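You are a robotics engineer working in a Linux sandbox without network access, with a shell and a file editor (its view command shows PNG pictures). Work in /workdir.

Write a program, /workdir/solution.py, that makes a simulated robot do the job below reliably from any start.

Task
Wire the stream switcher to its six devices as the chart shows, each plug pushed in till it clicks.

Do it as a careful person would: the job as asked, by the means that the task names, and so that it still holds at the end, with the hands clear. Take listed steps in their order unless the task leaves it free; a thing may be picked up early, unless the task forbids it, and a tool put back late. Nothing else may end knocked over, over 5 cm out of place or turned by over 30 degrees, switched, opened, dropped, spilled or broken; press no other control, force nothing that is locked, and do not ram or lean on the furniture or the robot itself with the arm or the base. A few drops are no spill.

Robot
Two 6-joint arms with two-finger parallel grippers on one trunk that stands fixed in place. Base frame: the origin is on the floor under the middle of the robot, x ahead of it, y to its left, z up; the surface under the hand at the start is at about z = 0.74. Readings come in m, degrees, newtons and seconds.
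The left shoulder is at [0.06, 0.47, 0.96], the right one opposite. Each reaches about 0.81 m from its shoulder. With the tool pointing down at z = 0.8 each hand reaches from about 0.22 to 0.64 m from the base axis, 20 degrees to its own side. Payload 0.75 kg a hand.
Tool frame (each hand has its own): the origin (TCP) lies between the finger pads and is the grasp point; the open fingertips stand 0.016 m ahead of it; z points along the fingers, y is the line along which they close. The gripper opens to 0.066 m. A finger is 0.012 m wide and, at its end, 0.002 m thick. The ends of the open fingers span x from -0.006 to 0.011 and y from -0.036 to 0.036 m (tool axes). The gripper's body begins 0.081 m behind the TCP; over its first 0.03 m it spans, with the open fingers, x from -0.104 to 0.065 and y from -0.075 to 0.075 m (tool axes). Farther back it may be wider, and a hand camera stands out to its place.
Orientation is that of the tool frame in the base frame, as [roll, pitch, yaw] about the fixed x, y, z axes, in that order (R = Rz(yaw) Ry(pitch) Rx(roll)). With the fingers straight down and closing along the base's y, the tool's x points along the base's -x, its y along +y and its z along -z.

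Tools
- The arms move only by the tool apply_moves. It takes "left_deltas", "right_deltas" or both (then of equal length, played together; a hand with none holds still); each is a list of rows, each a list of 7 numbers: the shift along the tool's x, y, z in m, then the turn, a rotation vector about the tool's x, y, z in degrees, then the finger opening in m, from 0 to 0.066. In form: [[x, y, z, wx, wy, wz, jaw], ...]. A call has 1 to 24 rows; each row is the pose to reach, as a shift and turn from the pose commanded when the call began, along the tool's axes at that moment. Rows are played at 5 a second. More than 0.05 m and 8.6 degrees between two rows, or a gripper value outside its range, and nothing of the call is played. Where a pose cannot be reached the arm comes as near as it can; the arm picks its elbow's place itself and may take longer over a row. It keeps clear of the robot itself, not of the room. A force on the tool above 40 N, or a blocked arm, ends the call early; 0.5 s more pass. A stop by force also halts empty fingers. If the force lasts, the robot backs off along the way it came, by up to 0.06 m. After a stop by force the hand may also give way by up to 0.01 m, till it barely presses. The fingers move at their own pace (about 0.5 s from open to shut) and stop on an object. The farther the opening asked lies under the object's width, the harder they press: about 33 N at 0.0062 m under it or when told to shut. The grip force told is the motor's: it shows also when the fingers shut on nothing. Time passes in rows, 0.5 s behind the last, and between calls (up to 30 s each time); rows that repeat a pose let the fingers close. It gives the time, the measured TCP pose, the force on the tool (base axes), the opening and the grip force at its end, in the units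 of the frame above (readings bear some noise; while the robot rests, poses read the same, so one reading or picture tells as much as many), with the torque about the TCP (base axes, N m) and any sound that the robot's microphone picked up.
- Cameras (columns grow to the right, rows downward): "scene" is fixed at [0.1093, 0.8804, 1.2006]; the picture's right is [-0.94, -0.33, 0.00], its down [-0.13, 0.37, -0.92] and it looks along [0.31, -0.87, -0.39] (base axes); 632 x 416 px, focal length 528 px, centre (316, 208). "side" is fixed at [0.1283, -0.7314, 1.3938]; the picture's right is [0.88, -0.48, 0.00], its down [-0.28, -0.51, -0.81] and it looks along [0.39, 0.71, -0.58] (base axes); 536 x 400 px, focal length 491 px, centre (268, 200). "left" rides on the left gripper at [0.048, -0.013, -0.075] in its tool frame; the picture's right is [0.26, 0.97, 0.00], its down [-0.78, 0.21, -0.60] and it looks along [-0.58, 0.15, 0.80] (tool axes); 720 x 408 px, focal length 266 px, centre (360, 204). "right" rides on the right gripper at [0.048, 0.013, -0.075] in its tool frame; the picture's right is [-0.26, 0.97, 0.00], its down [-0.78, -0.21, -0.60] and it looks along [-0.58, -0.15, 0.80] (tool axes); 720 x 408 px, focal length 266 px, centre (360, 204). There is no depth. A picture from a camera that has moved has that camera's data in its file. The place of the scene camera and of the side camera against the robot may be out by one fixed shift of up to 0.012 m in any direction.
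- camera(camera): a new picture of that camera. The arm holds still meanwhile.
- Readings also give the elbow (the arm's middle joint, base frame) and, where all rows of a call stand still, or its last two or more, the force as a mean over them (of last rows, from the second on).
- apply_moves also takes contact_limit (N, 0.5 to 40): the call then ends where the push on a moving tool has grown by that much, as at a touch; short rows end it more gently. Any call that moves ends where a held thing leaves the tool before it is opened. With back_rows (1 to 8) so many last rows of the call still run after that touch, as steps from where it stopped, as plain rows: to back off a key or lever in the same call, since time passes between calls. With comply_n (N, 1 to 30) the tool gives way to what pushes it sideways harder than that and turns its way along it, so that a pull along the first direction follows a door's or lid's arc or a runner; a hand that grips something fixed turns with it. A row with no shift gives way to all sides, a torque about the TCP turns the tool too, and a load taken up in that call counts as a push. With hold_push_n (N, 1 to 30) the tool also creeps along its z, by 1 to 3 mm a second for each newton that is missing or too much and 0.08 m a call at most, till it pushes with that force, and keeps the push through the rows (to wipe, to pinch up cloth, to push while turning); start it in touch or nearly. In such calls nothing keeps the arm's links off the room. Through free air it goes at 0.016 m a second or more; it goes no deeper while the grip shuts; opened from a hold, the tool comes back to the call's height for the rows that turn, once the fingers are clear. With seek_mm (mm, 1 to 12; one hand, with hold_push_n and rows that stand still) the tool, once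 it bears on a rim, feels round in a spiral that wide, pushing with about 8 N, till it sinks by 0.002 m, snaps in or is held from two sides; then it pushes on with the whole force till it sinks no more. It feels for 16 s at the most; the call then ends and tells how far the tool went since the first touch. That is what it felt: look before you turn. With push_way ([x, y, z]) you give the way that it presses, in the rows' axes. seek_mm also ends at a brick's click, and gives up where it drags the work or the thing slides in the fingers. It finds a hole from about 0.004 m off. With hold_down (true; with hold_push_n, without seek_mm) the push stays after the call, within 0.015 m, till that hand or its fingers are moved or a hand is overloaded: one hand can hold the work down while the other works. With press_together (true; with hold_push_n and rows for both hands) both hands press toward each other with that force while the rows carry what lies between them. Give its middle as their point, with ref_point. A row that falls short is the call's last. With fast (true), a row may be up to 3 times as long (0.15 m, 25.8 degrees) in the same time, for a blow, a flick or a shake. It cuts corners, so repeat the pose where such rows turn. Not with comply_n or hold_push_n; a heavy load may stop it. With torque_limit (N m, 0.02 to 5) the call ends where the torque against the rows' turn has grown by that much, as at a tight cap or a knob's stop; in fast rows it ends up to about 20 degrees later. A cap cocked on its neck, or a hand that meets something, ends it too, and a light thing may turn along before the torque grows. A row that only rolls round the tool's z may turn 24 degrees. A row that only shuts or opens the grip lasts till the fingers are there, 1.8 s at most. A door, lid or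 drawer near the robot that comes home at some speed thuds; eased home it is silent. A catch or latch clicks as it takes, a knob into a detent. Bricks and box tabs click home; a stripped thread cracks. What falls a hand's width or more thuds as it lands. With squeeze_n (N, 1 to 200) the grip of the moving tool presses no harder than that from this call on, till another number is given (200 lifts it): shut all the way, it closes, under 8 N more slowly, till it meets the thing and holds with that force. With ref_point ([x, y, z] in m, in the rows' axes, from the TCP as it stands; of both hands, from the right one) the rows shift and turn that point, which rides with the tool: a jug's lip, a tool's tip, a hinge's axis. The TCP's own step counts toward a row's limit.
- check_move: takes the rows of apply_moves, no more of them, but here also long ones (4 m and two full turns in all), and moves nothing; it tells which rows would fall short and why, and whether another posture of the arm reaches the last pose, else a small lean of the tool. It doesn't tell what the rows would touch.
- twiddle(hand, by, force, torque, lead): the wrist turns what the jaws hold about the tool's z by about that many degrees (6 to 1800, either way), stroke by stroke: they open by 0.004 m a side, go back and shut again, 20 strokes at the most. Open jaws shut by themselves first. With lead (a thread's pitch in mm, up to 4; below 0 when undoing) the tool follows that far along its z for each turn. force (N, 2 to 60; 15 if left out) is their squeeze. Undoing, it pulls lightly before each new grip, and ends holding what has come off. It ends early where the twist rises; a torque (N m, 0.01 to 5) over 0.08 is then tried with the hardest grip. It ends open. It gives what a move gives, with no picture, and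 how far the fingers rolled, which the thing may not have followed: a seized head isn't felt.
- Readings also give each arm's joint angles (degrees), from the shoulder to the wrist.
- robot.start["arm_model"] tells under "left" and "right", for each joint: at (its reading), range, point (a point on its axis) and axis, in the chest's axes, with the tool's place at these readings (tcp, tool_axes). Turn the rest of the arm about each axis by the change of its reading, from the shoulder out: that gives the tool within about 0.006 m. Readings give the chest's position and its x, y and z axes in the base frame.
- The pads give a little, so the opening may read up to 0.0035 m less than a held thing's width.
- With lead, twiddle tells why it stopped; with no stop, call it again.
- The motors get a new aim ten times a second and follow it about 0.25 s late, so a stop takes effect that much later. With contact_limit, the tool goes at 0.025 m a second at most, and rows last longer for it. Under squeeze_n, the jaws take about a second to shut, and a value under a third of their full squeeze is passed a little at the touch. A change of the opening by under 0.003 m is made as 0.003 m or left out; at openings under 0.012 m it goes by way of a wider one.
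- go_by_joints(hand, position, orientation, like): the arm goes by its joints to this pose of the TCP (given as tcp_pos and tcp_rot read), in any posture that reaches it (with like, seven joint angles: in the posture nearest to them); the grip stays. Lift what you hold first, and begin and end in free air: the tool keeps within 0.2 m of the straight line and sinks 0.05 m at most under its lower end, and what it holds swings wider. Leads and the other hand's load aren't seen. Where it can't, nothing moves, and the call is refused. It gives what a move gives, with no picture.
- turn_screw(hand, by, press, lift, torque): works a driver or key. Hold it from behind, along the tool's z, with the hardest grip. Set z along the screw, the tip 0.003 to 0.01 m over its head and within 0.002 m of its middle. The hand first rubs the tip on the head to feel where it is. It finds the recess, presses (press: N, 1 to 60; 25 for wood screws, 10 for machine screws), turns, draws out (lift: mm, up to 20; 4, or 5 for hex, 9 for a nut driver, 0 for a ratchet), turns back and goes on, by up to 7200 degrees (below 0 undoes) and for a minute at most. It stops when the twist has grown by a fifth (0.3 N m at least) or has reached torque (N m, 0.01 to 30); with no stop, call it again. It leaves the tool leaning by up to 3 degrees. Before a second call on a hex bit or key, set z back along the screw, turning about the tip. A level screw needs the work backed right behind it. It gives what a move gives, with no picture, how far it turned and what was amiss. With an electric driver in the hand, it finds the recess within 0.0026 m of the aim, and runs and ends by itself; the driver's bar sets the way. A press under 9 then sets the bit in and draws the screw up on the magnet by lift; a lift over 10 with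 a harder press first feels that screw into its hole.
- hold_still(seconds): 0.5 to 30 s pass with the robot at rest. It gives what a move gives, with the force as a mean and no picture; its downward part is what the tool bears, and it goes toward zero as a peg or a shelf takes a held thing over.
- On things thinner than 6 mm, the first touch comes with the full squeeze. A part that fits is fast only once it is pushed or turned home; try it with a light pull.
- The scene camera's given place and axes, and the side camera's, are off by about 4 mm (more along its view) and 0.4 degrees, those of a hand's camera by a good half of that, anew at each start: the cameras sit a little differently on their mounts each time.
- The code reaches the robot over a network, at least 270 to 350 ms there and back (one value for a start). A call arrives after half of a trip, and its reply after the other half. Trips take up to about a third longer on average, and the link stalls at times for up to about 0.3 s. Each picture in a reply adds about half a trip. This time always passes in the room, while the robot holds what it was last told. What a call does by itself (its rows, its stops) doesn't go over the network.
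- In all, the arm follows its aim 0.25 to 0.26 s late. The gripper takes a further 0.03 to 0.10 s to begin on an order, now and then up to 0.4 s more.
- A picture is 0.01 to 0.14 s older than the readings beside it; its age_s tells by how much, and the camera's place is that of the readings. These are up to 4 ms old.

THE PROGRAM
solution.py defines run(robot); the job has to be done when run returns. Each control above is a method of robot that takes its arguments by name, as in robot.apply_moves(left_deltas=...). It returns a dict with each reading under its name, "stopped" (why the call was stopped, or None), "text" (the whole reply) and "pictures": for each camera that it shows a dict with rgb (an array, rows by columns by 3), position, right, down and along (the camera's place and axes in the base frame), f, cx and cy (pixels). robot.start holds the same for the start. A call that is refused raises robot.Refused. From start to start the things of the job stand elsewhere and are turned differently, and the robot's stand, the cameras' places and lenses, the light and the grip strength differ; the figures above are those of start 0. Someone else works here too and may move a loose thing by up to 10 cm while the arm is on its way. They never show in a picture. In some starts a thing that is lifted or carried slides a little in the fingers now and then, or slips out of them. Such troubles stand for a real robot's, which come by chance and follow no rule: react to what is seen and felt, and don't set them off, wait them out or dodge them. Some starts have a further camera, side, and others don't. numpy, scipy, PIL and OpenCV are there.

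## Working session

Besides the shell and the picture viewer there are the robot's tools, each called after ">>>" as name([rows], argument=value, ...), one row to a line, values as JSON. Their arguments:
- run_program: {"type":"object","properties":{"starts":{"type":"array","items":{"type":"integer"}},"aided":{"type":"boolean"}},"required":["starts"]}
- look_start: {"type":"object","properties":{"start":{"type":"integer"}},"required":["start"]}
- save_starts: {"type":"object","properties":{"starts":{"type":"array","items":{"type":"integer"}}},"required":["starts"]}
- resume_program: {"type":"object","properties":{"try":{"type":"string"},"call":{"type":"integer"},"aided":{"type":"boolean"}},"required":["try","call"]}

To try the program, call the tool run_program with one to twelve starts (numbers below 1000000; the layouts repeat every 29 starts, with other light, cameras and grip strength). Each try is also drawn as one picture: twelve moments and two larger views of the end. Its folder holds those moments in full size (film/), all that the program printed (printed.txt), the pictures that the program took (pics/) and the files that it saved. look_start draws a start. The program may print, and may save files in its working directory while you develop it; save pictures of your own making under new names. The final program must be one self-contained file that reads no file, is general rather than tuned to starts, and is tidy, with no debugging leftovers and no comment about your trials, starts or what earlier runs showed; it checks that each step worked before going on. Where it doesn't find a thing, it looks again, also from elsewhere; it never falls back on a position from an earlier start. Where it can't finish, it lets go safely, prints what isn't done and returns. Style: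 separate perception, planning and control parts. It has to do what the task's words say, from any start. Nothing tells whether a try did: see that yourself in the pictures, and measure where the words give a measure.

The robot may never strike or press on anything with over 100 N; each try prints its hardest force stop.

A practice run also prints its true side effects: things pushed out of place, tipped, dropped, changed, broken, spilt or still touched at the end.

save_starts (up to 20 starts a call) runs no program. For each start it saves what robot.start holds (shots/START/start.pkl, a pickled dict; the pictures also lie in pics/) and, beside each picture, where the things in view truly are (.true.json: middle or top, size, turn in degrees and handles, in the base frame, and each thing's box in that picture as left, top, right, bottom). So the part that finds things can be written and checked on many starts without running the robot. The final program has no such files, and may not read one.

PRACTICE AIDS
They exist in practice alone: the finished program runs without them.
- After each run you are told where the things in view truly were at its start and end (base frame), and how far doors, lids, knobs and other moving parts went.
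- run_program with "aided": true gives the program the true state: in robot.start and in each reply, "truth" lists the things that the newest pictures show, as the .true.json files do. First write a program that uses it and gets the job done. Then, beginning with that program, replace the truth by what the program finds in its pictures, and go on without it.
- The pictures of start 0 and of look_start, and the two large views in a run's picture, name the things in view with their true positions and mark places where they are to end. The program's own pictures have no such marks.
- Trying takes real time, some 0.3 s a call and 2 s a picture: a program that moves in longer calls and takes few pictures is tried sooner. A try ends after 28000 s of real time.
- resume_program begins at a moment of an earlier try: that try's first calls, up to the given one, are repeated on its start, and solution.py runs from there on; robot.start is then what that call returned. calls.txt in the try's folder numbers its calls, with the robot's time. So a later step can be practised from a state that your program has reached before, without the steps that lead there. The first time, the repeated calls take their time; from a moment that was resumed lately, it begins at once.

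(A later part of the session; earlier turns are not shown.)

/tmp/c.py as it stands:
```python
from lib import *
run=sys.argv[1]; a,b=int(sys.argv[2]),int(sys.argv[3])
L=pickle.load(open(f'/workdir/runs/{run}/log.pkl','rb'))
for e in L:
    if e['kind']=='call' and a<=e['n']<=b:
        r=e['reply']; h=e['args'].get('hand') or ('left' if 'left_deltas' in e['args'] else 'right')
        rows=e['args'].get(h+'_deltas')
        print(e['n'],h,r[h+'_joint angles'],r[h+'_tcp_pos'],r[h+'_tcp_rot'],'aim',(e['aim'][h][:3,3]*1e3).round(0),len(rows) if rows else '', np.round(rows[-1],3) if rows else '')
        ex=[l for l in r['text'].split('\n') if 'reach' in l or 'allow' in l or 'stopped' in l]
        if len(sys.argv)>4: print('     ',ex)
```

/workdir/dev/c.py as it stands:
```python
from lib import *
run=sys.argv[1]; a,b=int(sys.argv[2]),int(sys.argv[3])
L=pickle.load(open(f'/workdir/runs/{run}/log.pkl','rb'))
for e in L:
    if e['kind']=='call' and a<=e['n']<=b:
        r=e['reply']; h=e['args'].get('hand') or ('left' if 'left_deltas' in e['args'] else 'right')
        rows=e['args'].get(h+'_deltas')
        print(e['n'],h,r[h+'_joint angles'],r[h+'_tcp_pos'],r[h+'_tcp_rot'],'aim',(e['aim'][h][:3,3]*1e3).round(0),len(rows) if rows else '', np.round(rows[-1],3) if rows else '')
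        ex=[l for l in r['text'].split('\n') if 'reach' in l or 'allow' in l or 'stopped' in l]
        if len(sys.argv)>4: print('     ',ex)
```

View /workdir/view/a.png

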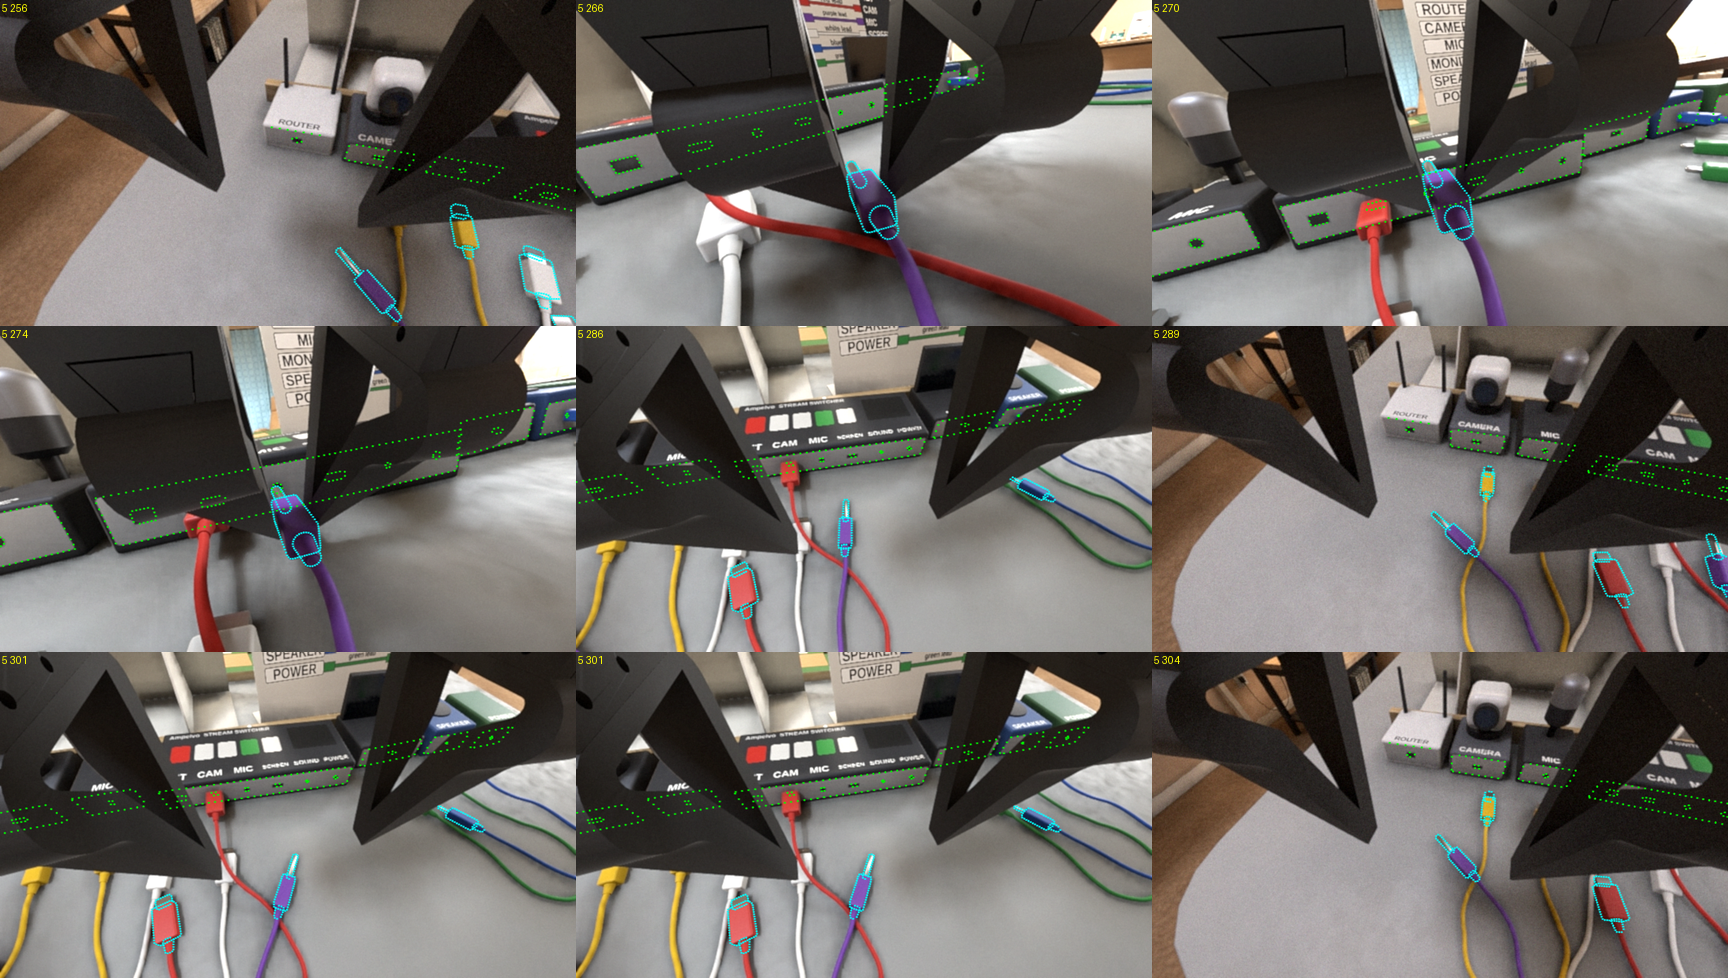

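```bash
cd /workdir; awk '/^TRIAL end/{n++} n>=3' runs/016_start1/dbg.txt | cut -c1-170 | sed -n 1,75p; cd dev; python3 c.py 016_start1 420 432 v | cut -c1-300
```

```text
TRIAL end
  #399 t599 ra [476.3 -50.  805.9] F[-4.1, -7.3, 0.9] w12.9  
  look 400 {'swi': 1.0, 'mic': 1.0, 'mon': 1.0, 'spe': 1.0}  held [-5.7 -0.1 26.5][-179.8  -44.   179.3] s0.85 b0.26
  #401 t601 ra [477.  -60.2 794.3] F[6.8, 11.2, -5.9] w12.9  
  look 402 {'swi': 1.0} [553.2 -71.6  -1.4] held [-5.6  0.1 26.6][-179.3  -44.5  178.7] s0.82 b0.22
  #403 t604 ra [497.8 -49.1 777.9] F[-7.5, -10.5, 4.9] w12.9  
  look 404 {'swi': 1.0} [553.5 -71.4  -1.5] held [-5.6  0.2 26.6][-179.3  -44.6  178.7] s1.00 b0.20
   lined h0.0 [-3.6 -0.2 -0.5][-0.3  0.2  0.2]
  #405 t607 ra [503.5 -48.2 777.8] F[-5.7, -8.6, 2.0] w12.9  
    push ff0 [ 2.2  0.8 -0.2][-0. -0.  0.] u[5.8 1. ]
  look 406 {'swi': 1.0} [553.8 -71.2  -1.5] held [-5.9 -0.  26.4][-179.9  -44.   179.5] s0.91 b0.21 eng
  #407 t609 ra [504.  -48.4 777.4] F[-7.1, -6.3, 4.2] w12.9  
    push ff0 [ 2.2  0.2 -0.6][-0.4  0.1 -0.2] u[0.3 0.1]
  #408 t610 ra [506.6 -49.3 778. ] F[-5.1, -6.2, 0.9] w12.9  
    push ff2 [ 4.8 -0.6 -0.1][-0.2  0.1 -0.1] u[ 2.9 -0.7]
  look 409 {'swi': 1.0} [553.7 -71.4  -1.4] held [-5.9 -0.  26.4][-179.9  -44.   179.5] s0.97 b0.18 eng
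   entered True [ 4.9 -0.4 -0. ][-0.1  0.1 -0.2] u[0. 0.]
  #410 t612 ra [507.9 -48.8 777.9] F[-7.1, -10.4, 3.3] w12.9  
    push ff0 [ 6.1  0.1 -0.1][ 0.   0.1 -0.2] u[1.2 0.5]
  #411 t614 ra [508.4 -48.8 777.9] F[-8.4, -10.5, 3.8] w12.9  
    push ff0 [ 6.6  0.1 -0.1][ 0.   0.1 -0.2] u[1.7 0.5]
  #412 t616 ra [510.3 -49.2 777.8] F[-7.7, -8.4, 2.5] w12.9  
    push ff2 [ 8.5  0.  -0.2][0.2 0.1 0. ] u[3.6 0.4]
  #413 t617 ra [511.8 -49.3 777.6] F[-10.0, -10.6, 3.2] w12.9  
    push ff2 [10.  -0.  -0.5][ 0.2  0.2 -0. ] u[5.1 0.3]
  #414 t618 ra [512.6 -49.  777.4] F[-11.4, -12.4, 4.2] w12.9  
    push ff2 [10.8  0.2 -0.7][ 0.2  0.2 -0.1] u[5.9 0.6]
  #415 t620 ra [513.5 -48.9 777.6] F[-10.6, -7.3, 3.4] w12.9  
    push ff4 [11.7  0.2 -0.5][-0.1  0.2 -0.2] u[6.8 0.6]
  look 416 {'swi': 0.99} [553.8 -71.3  -1.4] held [-5.9 -0.  26.4][-179.9  -44.   179.5] s0.88 b0.29 eng
  #417 t622 ra [513.6 -48.7 777.5] F[-12.1, -9.4, 4.1] w12.9  
    push ff4 [11.7  0.2 -0.6][-0.1  0.2 -0.2] u[0.1 0.1]
  #418 t624 ra [515.6 -49.4 777.6] F[-10.8, -7.1, 0.9] w12.9  
    push ff6 [13.7 -0.2 -0.5][-0.   0.2  0. ] u[ 2.1 -0.3]
  #419 t625 ra [516.3 -49.5 777.9] F[-10.7, -6.8, -0.4] w12.9  
    push ff6 [14.5 -0.3 -0.1][-0.1  0.1  0. ] u[ 2.8 -0.4]
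  #420 t627 ra [518.9 -49.7 778.7] F[-14.6, -8.0, -0.4] w12.9  
    push ff8 [17.1 -0.3  0.6][0.1 0.2 0.1] u[ 5.4 -0.4]
  #421 t628 ra [519.6 -49.4 778.4] F[-15.6, -10.2, 2.4] w12.9  
    push ff8 [17.7 -0.3  0.2][-0.   0.3 -0.2] u[ 6.1 -0.4]
  look 422 {'swi': 0.99} [553.8 -71.3  -1.4] held [-5.9 -0.  26.4][-179.9  -44.   179.5] s0.69 b0.44 eng
  #423 t631 ra [520.5 -49.6 778.7] F[-19.3, -10.2, 2.1] w12.9  
    push ff10 [18.7 -0.3  0.4][-0.2  0.3  0. ] u[ 0.9 -0.1]
  #424 t632 ra [520.8 -49.5 778.8] F[-18.9, -10.2, 2.5] w12.9  
    push ff10 [19.  -0.2  0.5][-0.2  0.3  0. ] u[1.2 0.1]
  #425 t634 ra [521.2 -49.6 778.7] F[-16.5, -8.7, 1.4] w12.9  
    push ff12 [19.4 -0.4  0.5][-0.2  0.3 -0.1] u[ 1.6 -0.1]
  #426 t636 ra [522.3 -50.4 778.7] F[-25.3, -11.6, 3.7] w12.9  
    push ff14 [20.6 -1.2  0.5][-0.3  0.3 -0.2] u[ 2.8 -1. ]
  #427 t637 ra [522.4 -50.4 778.7] F[-21.5, -7.2, 3.0] w12.9  
    push ff14 [20.6 -1.4  0.4][-0.3  0.4 -0.4] u[ 2.8 -1.1]
  #428 t639 ra [522.4 -50.4 778.7] F[-26.6, -11.7, 3.3] w12.9  
    push ff16 [20.6 -1.5  0.4][-0.2  0.4 -0.5] u[ 2.8 -1.2]
  #429 t640 ra [522.5 -50.3 778.6] F[-25.9, -6.3, 3.8] w12.9  
    push ff18 [20.7 -1.4  0.3][-0.1  0.4 -0.5] u[ 2.9 -1.1]
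  #430 t642 ra [522.7 -50.3 778.6] F[-25.3, -1.8, 2.3] w12.9  
    push ff20 [20.9 -1.4  0.4][-0.   0.3 -0.6] u[ 3.2 -1.2]
  #431 t643 ra [524.6 -50.6 778.8] F[3.0, 2.4, -2.2] w12.9 STOP 3 (right hand): the arm was blocked; the commanded pose is now the measured one 
!! #431 stopped in row 3 (right hand): the arm was blocked; the commanded pose is now the measured
!! #431 left in [22.9 -1.5  0.6][-0.   0.3 -0.4]
  #432 t644 ra [524.7 -50.9 778.9] F[0.5, 0.7, 0.4] w24.8  
  #433 t646 ra [496.7 -51.2 798.3] F[7.7, 10.7, -6.9] w24.8  
  #434 t648 ra [460.1 -47.5 890.6] F[4.5, 7.6, -3.3] w66.0  
  #435 t649 lg [298.3 331.7 975.5] F[0.2, 0.1, 0.3] w66.0  
  #436 t651 rg [ 300.7 -328.8  975.1] F[4.3, 4.9, 0.4] w66.0  
real 889 cpu 36 calls 436
420 right [54.4, 55.0, 0.0, 67.7, -57.8, 43.3, 92.9] [0.5126, -0.037, 0.782] [-179.4, 45.6, -179.2] aim [535. -49. 800.] 4 [-0.006 -0.005  0.004  0.461 -0.24   0.454  0.   ]
      ["right joints allow a turn about the tool's z of: [80.0, -270.0]"]
421 right [54.4, 55.2, 0.0, 67.0, -57.4, 43.8, 92.4] [0.5133, -0.0368, 0.7818] [-179.2, 45.5, -179.3] aim [542. -54. 802.] 3 [-0.002 -0.     0.002  0.017 -0.013  0.001  0.   ]
      ["right joints allow a turn about the tool's z of: [80.0, -260.0]"]
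423 right [54.3, 55.3, 0.0, 66.9, -57.3, 43.8, 92.0] [0.5142, -0.037, 0.7821] [-178.9, 45.5, -178.9] aim [544. -55. 802.] 4 [-0.006 -0.005  0.004  0.435 -0.27   0.443  0.   ]
      ["right joints allow a turn about the tool's z of: [80.0, -260.0]"]
424 right [54.3, 55.3, 0.0, 66.9, -57.2, 43.8, 91.9] [0.5145, -0.0369, 0.7822] [-178.9, 45.5, -178.9] aim [551. -60. 804.] 3 [-0.001 -0.     0.001  0.005 -0.004  0.     0.   ]
      ["right joints allow a turn about the tool's z of: [80.0, -260.0]"]
425 right [54.3, 55.4, 0.0, 66.7, -57.2, 43.8, 91.9] [0.5149, -0.037, 0.7822] [-179.0, 45.5, -179.1] aim [552. -60. 804.] 4 [-0.006 -0.005  0.003  0.457 -0.241  0.449  0.   ]
      ["right joints allow a turn about the tool's z of: [80.0, -260.0]"]
426 right [54.1, 55.5, 0.0, 66.5, -57.1, 44.0, 91.7] [0.5161, -0.0378, 0.7822] [-178.8, 45.5, -179.0] aim [558. -66. 806.] 4 [-0.006 -0.005  0.003  0.459 -0.242  0.448  0.   ]
      ["right joints allow a turn about the tool's z of: [80.0, -260.0]"]
427 right [54.1, 55.6, 0.0, 66.3, -56.8, 44.2, 91.5] [0.5162, -0.0378, 0.7822] [-178.8, 45.4, -179.2] aim [564. -72. 808.] 3 [-0.001 -0.     0.001  0.004 -0.007  0.     0.   ]
      ["right joints allow a turn about the tool's z of: [80.0, -260.0]"]
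428 right [54.1, 55.6, 0.0, 66.2, -56.8, 44.2, 91.7] [0.5162, -0.0378, 0.7822] [-179.0, 45.4, -179.5] aim [565. -72. 808.] 4 [-0.005 -0.005  0.003  0.459 -0.241  0.446  0.   ]
      ["right joints allow a turn about the tool's z of: [80.0, -260.0]"]
429 right [54.1, 55.6, 0.0, 66.2, -56.8, 44.2, 91.8] [0.5163, -0.0377, 0.7821] [-179.1, 45.4, -179.6] aim [570. -78. 810.] 4 [-0.005 -0.005  0.003  0.461 -0.242  0.444  0.   ]
      ["right joints allow a turn about the tool's z of: [80.0, -260.0]"]
430 right [54.1, 55.6, 0.0, 66.2, -56.8, 44.2, 91.9] [0.5165, -0.0377, 0.7821] [-179.2, 45.5, -179.7] aim [576. -84. 812.] 4 [-0.006 -0.005  0.003  0.463 -0.243  0.442  0.   ]
      ["right joints allow a turn about the tool's z of: [80.0, -260.0]"]
431 right [54.0, 55.7, 0.0, 66.1, -56.9, 43.9, 91.6] [0.5184, -0.038, 0.7823] [-179.2, 45.5, -179.5] aim [582. -90. 814.] 4 [-0.006 -0.005  0.003  0.465 -0.244  0.44   0.   ]
      ["right joints allow a turn about the tool's z of: [80.0, -260.0]", 'stopped in row 3 (right hand): the arm was blocked; the commanded pose is now the measured one']
432 right [54.0, 55.7, 0.0, 66.1, -57.0, 44.0, 91.9] [0.5185, -0.0382, 0.7824] [-179.3, 45.6, -179.7] aim [523. -32. 802.] 1 [0.    0.    0.    0.    0.    0.    0.025]
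      ["right joints allow a turn about the tool's z of: [80.0, -260.0]"]
```

```bash
cd /workdir && ls && wc -l src/*.py dev/hooks.py && cat dev/mk.sh && cat src/p7*.py
```

```text
__pycache__
dev
old
pics
runs
shots
solution.py
src
start0
view
   154 src/p1_geometry.py
    85 src/p2_things.py
   186 src/p3_edges.py
   269 src/p4_survey.py
   310 src/p5_plugs.py
   309 src/p6_planning.py
   180 src/p7_arm.py
   322 src/p8_plugging.py
   272 src/p9_job.py
    79 dev/hooks.py
  2166 total
#!/bin/bash
cd /workdir; cat src/p*.py $1 dev/hooks.py > solution.py; python3 -m py_compile solution.py


# ---------------------------------------------------------------- control: one arm

OPEN = 0.066


class Setback(Exception):
    """A step did not work out; the job goes on from a new look."""


class Caught(Setback):
    """The hand or what it holds cannot move on freely."""


class Stopped(Caught):
    """The robot ended a move early."""


class Arm:
    """Moves one hand to true poses, making up for its readings' errors and its joints' friction."""

    # A joint sags by so much per metre of lever, and sticks till its aim leads it by so much more.
    SAG = np.array([0, 2.15, 2.15, 3, 3.3, 0]) * DEG
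    FRICTION = np.array([0.26, 0.69, 0.5, 0.28, 0.18, 0.42]) * DEG
    STIFFNESS = np.array([72, 140, 220, 70, 45, 10])

    def __init__(self, rig, hand):
        self.rig, self.hand, self.survey = rig, hand, rig.survey
        self.chain = rig.survey.chains[hand]
        self.aim, self.jaw = self.read_pose, self.opening
        self.held = self.grasped = None

    @property
    def joints(self):
        return self.chain.blend(np.radians(self.rig.reply[self.hand + "_joint angles"]), self.read_pose)

    @property
    def read_pose(self):
        return read_pose(self.rig.reply, self.hand)

    @property
    def opening(self):
        return self.rig.reply[self.hand + "_gripper_width"]

    @property
    def force(self):
        return np.array(self.rig.reply[self.hand + "_contact_force"])

    @property
    def pose(self):
        return self.survey.tool(self.hand, self.joints, self.read_pose)

    def joints_for(self, goal, near=None):
        return self.survey.joints_for(self.hand, goal, self.joints if near is None else near)[0]

    def sag(self, joints):
        return self.SAG * self.chain.jacobian(joints)[1][2]

    def relax(self):
        """Note that a stop has made the motors hold the arm where it is."""
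        self.aim = self.chain.forward(self.joints + self.sag(self.joints))

    def play(self, aims):
        """Send poses to the motors, 24 at a time."""
        for first in range(0, len(aims), 24):
            steps = [untwist(inverse(self.aim) @ aim) for aim in aims[first:first + 24]]
            rows = [[*step[:3], *np.degrees(step[3:]), self.jaw] for step in steps]
            reply = self.rig.call("apply_moves", **{self.hand + "_deltas": np.array(rows).tolist()})
            self.aim = aims[first:first + 24][-1]
            short = untwist(inverse(self.aim) @ self.read_pose)
            if reply["stopped"] or "out of reach" in reply["text"] and length(short[:3]) + 0.1 * length(short[3:]) > 0.03:
                self.relax()
                raise Stopped(reply["stopped"] or "out of reach")

    def aim_for(self, target, lead):
        aim = np.clip(target + self.sag(target) + lead, self.chain.low + 0.2 * DEG, self.chain.high - 0.2 * DEG)
        return self.chain.forward(aim)

    def led(self, target, way, lead):
        """The aim that brings the joints to a target when they come to it by a given way."""
        lead = np.where(way > 0.04 * DEG, np.maximum(lead, self.FRICTION), lead)
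        lead = np.where(way < -0.04 * DEG, np.minimum(lead, -self.FRICTION), lead)
        return self.aim_for(target, lead)

    def pressing(self, goal, way, force=np.zeros(3), point=np.zeros(3)):
        """The aim at which the tool, come to a goal along a way, presses with a force at a point of its own."""
        target = self.joints_for(goal)
        turns = target - self.joints_for(frame(-0.01 * way) @ goal, target)
        jacobian = self.chain.jacobian(target)[1]
        torques = jacobian.T @ np.r_[force, np.cross(goal[:3, :3] @ point, force)]
        return self.aim_for(target, self.FRICTION * np.tanh(turns / (0.15 * DEG)) + torques / self.STIFFNESS)

    def move(self, *goals, pace=0.03, jaw=None):
        """Go along straight lines through true poses."""
        self.jaw = self.jaw if jaw is None else jaw
        aims = [self.aim]
        for start, goal in zip([self.pose, *goals], goals):
            joints = self.joints_for(goal, self.chain.posture(goal))
            way = joints - self.joints_for(toward(goal, start, 0.01), joints)
            aims += between(aims[-1], self.led(joints, way, np.zeros(6)), pace)
        self.play(aims[1:])

    def settle(self, goal, along, tolerances, rounds=4):
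        """Nudge the hand till its pinch is at its place for a goal, within tolerances along a frame's axes."""
        for done in range(rounds + 1):
            miss = (place(self.pose, PINCH) - place(goal, PINCH)) @ along[:3, :3]
            if (abs(miss) < tolerances).all() or done == rounds:
                return abs(miss / tolerances).max()
            joints, target = self.joints, self.joints_for(goal)
            lead = self.chain.solve(self.aim, joints)[0] - joints - self.sag(target)
            lead = np.clip(lead, -2.5 * self.FRICTION, 2.5 * self.FRICTION)
            self.play(between(self.aim, self.led(target, target - joints, lead), 0.012))

    def grip(self, jaw):
        self.jaw = jaw
        self.play([self.aim])

    def anchor(self, goal):
        """Go to a true pose in free air by an absolute order, after which the aim is known for sure."""
        target = self.joints_for(goal, self.chain.posture(goal))
        aim, like = self.chain.forward(target), np.zeros(7)
        like[self.chain.moving] = np.degrees(target)
        angles = Rotation.from_matrix(aim[:3, :3]).as_euler("xyz", degrees=True)
        try:
            reply = self.rig.call("go_by_joints", hand=self.hand, position=aim[:3, 3].tolist(),
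                                  orientation=angles.tolist(), like=like.tolist())
        except self.rig.robot.Refused:
            self.move(goal)
            return
        self.aim = aim
        if reply["stopped"]:
            self.relax()

    def look(self, box=None, moves=((0, 0, 0),)):
        """Take a picture and learn from it about all boxes, or about one that may have made one of some moves."""
        picture = self.rig.call("camera", camera=self.hand)["pictures"][self.hand]
        sight, survey = Sight(self.hand, picture, self.joints, self.opening), self.survey
        survey.begin(sight)
        fingers = sight.hidden
        if self.held:
            self.held, slid = fit_held(sight, survey.mount(self.hand), self.grasped)
            self.grasped = self.held if slid else self.grasped
            pose = inverse(survey.mount(self.hand)) @ self.held.pose
            sight.hidden = fingers | sight.cover(plug_pieces(self.held.colour), pose, 4)
        sight.hidden = sight.hidden | sight.other_leads(None) | survey.filled_mask(sight)
        if box:
            travel = np.abs(moves).max()
            share = survey.follow(sight, box, moves, (0.8 * MM + travel / 6, 0.5 * MM + travel / 6, 0.4 * DEG + 5 * travel))
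            sight.fits = {box: share if share > 0.85 else survey.refind(sight, box, max(0.88, share + 0.1)) or share}
        else:
            sight.fits = survey.update(sight) if self.hand in survey.locked else {}
        sight.hidden = fingers
        return sight


class Rig:
    """The robot, its newest readings, what it has heard and what is known of the room."""

    def __init__(self, robot):
        self.robot, self.reply = robot, robot.start
        start = robot.start
        mounts = {hand: inverse(read_pose(start, hand)) @ Sight(hand, start["pictures"][hand], None, 0).read_pose
                  for hand in HANDS}
        self.survey = Survey({hand: Chain(start, hand) for hand in HANDS}, mounts)
        self.arms = {hand: Arm(self, hand) for hand in HANDS}
        self.heard = Counter()

    def call(self, control, **arguments):
        reply = getattr(self.robot, control)(**arguments)
        if "left_tcp_pos" in reply:
            self.reply = reply
        sounds = str(reply.get("heard")) + "".join(line for line in reply["text"].split("\n") if "heard" in line)
        self.heard.update(click="snap" in sounds or "click" in sounds, pop="pop" in sounds)
        return reply


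def read_pose(reply, hand):
    turn = Rotation.from_euler("xyz", reply[hand + "_tcp_rot"], degrees=True)
    return frame(reply[hand + "_tcp_pos"], turn.as_rotvec())
```

```bash
cd /workdir && cat src/p8*.py
```

```text
# ---------------------------------------------------------------- control: handling a plug

def on_table(plug):
    """The level pose at which a plug is taken from the table; it may lie on a cord."""
    flat = flattened(plug)
    rise = middle_of(plug)[2] - middle_of(flat)[2]
    return raised(flat.pose, rise * (rise > 2 * MM))


def in_socket(plug):
    return level((*plug.pose[:2, 3], SOCKET_HEIGHT), heading_of(plug.pose))


def sight_plug(arm, plug):
    """A closer look at a plug that lies before the fingers."""
    sight = arm.look()
    seen = fit_resting(sight, arm.survey.camera(sight), plug)
    if seen.share < 0.5 or seen.seen < 0.3 or abs(untwist(inverse(plug.pose) @ seen.pose)[5]) > 25 * DEG:
        raise Setback("the plug is not where it was seen")
    return seen


def holds(arm, colour):
    return -3.5 * MM < arm.opening - body_width(colour) < 1.5 * MM


def check_grip(arm, colour):
    if not holds(arm, colour):
        raise Setback("the fingers do not hold the plug by its sides")


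def close_in(arm, pose, hold, gap):
    """Bring the fingers round what lies at a pose, and shut them."""
    across = np.clip(gap - MM, MM, 2 * MM)
    arm.settle(hover_pose(pose @ hold, 0.016), pose, [4 * MM, across, 5 * MM])
    if arm.settle(pose @ hold, pose, [2.5 * MM, across, 1.2 * MM]) > 3:
        raise Setback("something is in the fingers' way")
    arm.grip(0.0)


def grasp(arm, step, resting=on_table):
    """Take hold of a plug's body, looking twice on the way, and find how it sits in the fingers."""
    plug, width, hold = step.plug, body_width(step.plug.colour), grip_pose(step.plug.colour, step.grip)
    arm.move(raised(hover_pose(resting(plug) @ hold, 0.045), 0.015), jaw=width + 2 * max(step.gap, 7 * MM))
    plug = sight_plug(arm, plug)
    arm.move(hover_pose(resting(plug) @ hold, 0.02), pace=0.015, jaw=width + 2 * step.gap)
    plug = sight_plug(arm, plug)
    close_in(arm, resting(plug), hold, step.gap)
    check_grip(arm, plug.colour)
    sight = arm.look()
    held = fit_grasped(sight, arm.survey.mount(arm.hand), arm.survey.tool_in(sight), plug)
    if held.share < 0.4:
        raise Setback("the plug cannot be made out in the fingers")
    arm.held = arm.grasped = held


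def drag(arm, step):
    """Pinch a cord and draw it over the table."""
    hold = raised(grip_pose(step.plug.colour, step.grip), -MM)
    arm.move(raised(hover_pose(step.plug.pose @ hold, 0.03), 0.025), jaw=CORD_WIDTH * MM + 2 * step.gap)
    arm.look()
    close_in(arm, step.plug.pose, hold, step.gap)
    if not 0.5 * MM < arm.opening < 9 * MM:
        raise Setback("the fingers do not hold the cord")
    arm.move(*[raised(place.pose @ hold, 5 * MM) for place in (step.plug, step.spot)], pace=0.012)


def lift(arm, pull):
    """Draw the held plug back from under the cords, raise it a little and see that none has come along."""
    low, back = raised(arm.pose, 3 * MM), -flattened(shifted(arm.held, arm.pose)).pose[:3, 0]
    for distance in (pull, 0.025, 0.025):
        drawn = within_reach(arm.survey, arm.hand, low, frame(distance * back) @ low, -2 * DEG)
        arm.move(low, drawn, raised(drawn, 0.022), pace=0.012)
        check_grip(arm, arm.held.colour)
        if not lies_over(arm.look(), arm.survey.mount(arm.hand), arm.held):
            return
        low = drawn
    raise Caught("another lead is caught between the fingers")


def carry(arm, goal):
    """Bring the held plug over a pose, at carrying height and well in front of the boxes."""
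    start, held = arm.pose @ arm.held.pose, arm.held
    front = arm.survey.fronts(np.linspace(start[1, 3], goal[1, 3], 20)).min() - tip_length(held.colour) - 0.025
    up, over = (level((min(pose[0, 3], front), pose[1, 3], CARRY_HEIGHT), heading_of(pose)) for pose in (start, goal))
    arm.move(*[pose @ inverse(held.pose) for pose in (up, over)], pace=0.02)
    check_grip(arm, held.colour)


def lower(arm, spot):
    goal = spot.pose @ inverse(arm.held.pose)
    arm.move(raised(goal, 0.012), pace=0.015)
    arm.settle(raised(goal, MM), spot.pose, [5 * MM, 5 * MM, 1.5 * MM], 2)


def lay_down(arm, spot):
    carry(arm, spot.pose)
    arm.look()
    lower(arm, spot)


def let_go(arm):
    """Open the fingers a little, draw them back along their length and rise clear of everything."""
    arm.held = None
    for _ in range(3):
        with suppress(Stopped):
            if arm.jaw == 0 or arm.opening < arm.jaw - 3 * MM:
                arm.grip(min(OPEN, max(arm.opening, 0.012) + 0.012))
            if arm.pose[2, 3] < TABLE + 0.13:
                arm.play(between(arm.aim, hover_pose(arm.aim, 0.04), 0.012))
                arm.jaw = OPEN
                back = np.clip(arm.pose[0, 3] - arm.survey.part("switcher")[0] + 0.1, 0, 0.04)
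                arm.play(between(arm.aim, frame((-back, 0, TABLE + 0.15 - arm.pose[2, 3])) @ arm.aim, 0.03))
            return


class Plugging:
    """Guides the held plug into a socket and pushes it home. Offsets are those of its tip in the socket's frame."""

    SIDEWAYS = np.array([0, 1, 1, 0.6, 0.6, 0.6])
    ALONG = np.eye(6)[0]
    SWAY = DEG * np.array([(0, 0, 1), (1, 0, 0), (0, 0, -1), (-1, 0, 0), (0, 0, 0)])
    # Sideways places and heights that are tried in turn; the tip's height is the less sure.
    TRIES = MM * np.array([(0, 0), (0, 0.5), (0, -1), (0, 1.5), (0.8, 0), (-0.8, 0), (0, -2), (0, 2.5)])
    RUB_FORCE, RUB_RADIUS = 4, 2 * MM

    def __init__(self, arm, box):
        self.arm, self.box, self.colour = arm, box, arm.held.colour
        self.bias = np.zeros(6)
        self.unseen = np.zeros(2)
        self.clicks = arm.rig.heard["click"]

    @property
    def socket(self):
        return self.arm.survey.socket(self.box, self.colour)

    @property
    def offset(self):
        return untwist(inverse(self.socket) @ self.arm.pose @ tip_of(self.arm.held))

    @property
    def depth(self):
        """How far the tip is surely inside; the box may have gone along with its unseen travel."""
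        return self.offset[0] - self.unseen[0]

    @property
    def clicked(self):
        return self.arm.rig.heard["click"] > self.clicks

    def tool_for(self, offset):
        return self.socket @ twist(offset) @ inverse(tip_of(self.arm.held))

    def aim(self, offset, force=0.0, way=(1, 0, 0)):
        axes = self.socket[:3, :3]
        return self.arm.pressing(self.tool_for(offset + self.bias), axes @ way, force * axes[:, 0],
                                 self.arm.held.pose[:3, 3])

    def watch(self):
        """Look at the plug and at the box; tells whether both were seen."""
        arm = self.arm
        check_grip(arm, self.colour)
        arm.grasped = arm.grasped._replace(engaged=self.offset[0] > -MM)
        ahead, aside = self.unseen
        moves = [np.r_[self.socket[:2, :2] @ move, 0]
                 for move in product(np.linspace(0, ahead, 1 + int(abs(ahead) / (3 * MM) + 0.7)),
                                     (0, aside) if abs(aside) > 2 * MM else (0,))]
        seen = arm.look(self.box, moves).fits[self.box] > 0
        if seen:
            self.unseen = np.zeros(2)
        return seen and arm.held.share > 0.3

    def stand_off(self):
        """Hold the plug back, up and aside, where the camera sees the socket well."""
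        arm = self.arm
        for aside in (12, -12):
            arm.move(self.tool_for(MM * np.array([-25, SIDE[arm.hand] * aside, 18, 0, 0, 0])), pace=0.02)
            if self.watch():
                break
        else:
            raise Setback("the plug or its socket cannot be made out")
        home = self.tool_for(tip_length(self.colour) * self.ALONG)
        if (reach_margin(arm.survey, arm.hand, home) < -2 * DEG
                or not is_clear(arm.survey, frame((-2 * MM, 0, 5 * MM)) @ home)):
            raise Setback("the plug cannot be pushed home with this grip")

    def line_up(self, wanted):
        """Come straight at the socket and stop just before it, till the tip is where it is wanted."""
        arm = self.arm
        for done, gain in enumerate((0.8, 0.6, 0.5, 0.4, 0.4)):
            back = self.aim(wanted - 12 * MM * self.ALONG, way=(-1, 0, 0))
            near = self.aim(wanted - 3.5 * MM * self.ALONG)
            arm.play(between(arm.aim, back, 0.008) + between(back, near, 0.004) + [near])
            self.bias -= gain * (self.offset - wanted) * self.SIDEWAYS
            if done == 0:
                self.watch()
            miss = self.offset - wanted
            if length(miss[1:3]) < 0.9 * MM and length(miss[3:]) < 1.2 * DEG:
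                return
        if length(miss[1:3]) > 3 * MM:
            raise Setback("something holds the plug off its socket")

    def press(self, aims):
        """Play some aims that push the plug; returns how far it went."""
        arm = self.arm
        before, reading = self.offset, length(arm.force)
        try:
            arm.play(aims + aims[-1:] * 2)
        finally:
            gone = (self.offset - before)[:2]
            self.unseen += max(gone[0], 0), gone[1]
        if reading > 25 and length(arm.force) < 0.3 * reading and not self.clicked:
            arm.relax()
            raise Stopped("the robot has let off the push")
        check_grip(arm, self.colour)
        return gone[0]

    def thrust(self, offset, force, pace, sway=False):
        goal = self.aim(offset, force)
        return self.press(between(self.arm.aim, goal, pace) + [goal @ frame(turn=turn) for turn in self.SWAY] * sway)

    def rub(self, offset):
        """Rub the tip round on the plate with a light push, so that it can drop into the socket."""
        aims = []
        for share in np.linspace(0, 1, 21):
            radius, angle = self.RUB_RADIUS * np.sin(np.pi * share) ** 0.7, 5 * np.pi * share
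            outward, onward = (np.array([0, np.cos(turn), np.sin(turn)]) for turn in (angle, angle + np.pi / 2))
            aims.append(self.aim(offset + radius * np.r_[outward, 0, 0, 0], self.RUB_FORCE, onward + [0.2, 0, 0]))
        return self.press(aims + [self.aim(offset, self.RUB_FORCE)])

    def enter(self, wanted):
        """Bring the tip to the socket with a gentle push; tells whether it went in."""
        force, ahead = 0, 2 * MM
        for step in range(20):
            offset = np.r_[ahead, wanted[1:]]
            if force == 4 and self.depth < 1.5 * MM:
                gone, force = self.rub(offset), 5
            else:
                gone = self.thrust(offset, force, 0.006 if step else 0.0015)
                force += 2 * (gone < 0.8 * MM)
            if not self.clicked and self.unseen[0] > (1 if force < 9 else 0.3) * MM:
                self.watch()
            if self.clicked or self.depth > 3 * MM:
                return True
            ahead = self.offset[0] + (2 if gone > MM and force < 5 else 1) * MM
            astray = length(self.offset[1:3] - wanted[1:3])
            if force > (18 if self.depth > 1.2 * MM else 11) or self.depth < 1.5 * MM and astray > 2.5 * MM and force > 4:
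                break
        self.ease()
        return self.unseen[0] > 1.5 * MM and self.watch() and self.depth > 3 * MM

    def drive(self, most):
        """Push a plug whose tip is inside ever harder, till it clicks or will not go on."""
        force, strained, gone = 0, 0, 2 * MM
        wanted = np.clip(self.offset[1:3], -1.8 * MM, 1.8 * MM)
        for _ in range(60):
            if self.clicked or strained > 4 or force > most:
                break
            ahead = self.offset[0] + (2 if gone > MM and force < 5 else 1) * MM
            gone = self.thrust(np.r_[ahead, wanted, 0, 0, 0], force, 0.006, strained > 0)
            if not self.clicked and self.unseen[0] > 6 * MM:
                self.watch()
            if gone < 0.8 * MM and length(self.arm.force) > 33:
                strained += 1
            elif gone < 0.8 * MM:
                force += 2

    def ease(self):
        """Take the push off without drawing the plug back; a plug that has clicked tells where its box is."""
        arm, survey, before = self.arm, self.arm.survey, self.offset
        if length(arm.force) > 8:
            axis = self.socket[:3, 0]
            with suppress(Stopped):
                arm.play(between(arm.aim, arm.pressing(arm.pose, axis * 0.01, axis), 0.02))
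        self.unseen[0] += max(self.offset[0] - before[0], 0)
        if self.clicked:
            shift = self.offset[:2] - [tip_length(self.colour), 0]
            moved = self.socket[:2, :2] @ (shift * (abs(shift) > 2.5 * MM))
            survey.estimate = survey.loosened(self.box, (2 * MM, 1.5 * MM, 2 * DEG), survey.part(self.box) + [*moved, 0])

    def learn_from_touch(self):
        """A tip that meets the plate early or late is farther from the camera or nearer to it than it seems."""
        arm, late = self.arm, self.depth - np.clip(self.depth, -0.5 * MM, 1.8 * MM)
        if -4 * MM < late < MM and self.unseen[0] < MM:
            view = middle_of(arm.held) - arm.survey.mount(arm.hand)[:3, 3]
            arm.held = arm.grasped = shifted(arm.grasped, frame(-late * view / length(view)))

    def withdraw(self):
        """Draw the tip back from the socket; tells whether it came out rather than taking the box along."""
        back = self.aim(self.offset * [0, 1, 1, 0, 0, 0] - 12 * MM * self.ALONG, way=(-1, 0, 0))
        self.arm.play(between(self.arm.aim, back, 0.005))
        self.watch()
        return self.offset[0] < 0

    def run(self):
        """Returns once the plug is in its socket, clicked or not; a deep one is not pulled, lest the box come along."""
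        carry(self.arm, self.socket @ frame((-tip_length(self.colour) - 0.025, 0, 0)))
        self.arm.look()
        clearly_seen = None
        for across in self.TRIES:
            if clearly_seen is None or self.unseen.any() or length(self.socket[:2, 3] - clearly_seen) > 2.5 * MM:
                self.stand_off()
                clearly_seen = self.socket[:2, 3]
            wanted = np.r_[0, across, 0, 0, 0]
            self.line_up(wanted)
            with suppress(Stopped):
                if self.enter(wanted):
                    self.drive(36)
                else:
                    self.learn_from_touch()
            self.ease()
            if self.clicked or self.offset[0] > 0.55 * tip_length(self.colour) or not self.withdraw():
                return
        raise Setback("the plug does not go in")

    def finish(self):
        """Push on a plug that is in its socket already."""
        self.watch()
        with suppress(Stopped):
            self.drive(24)
        self.ease()
```

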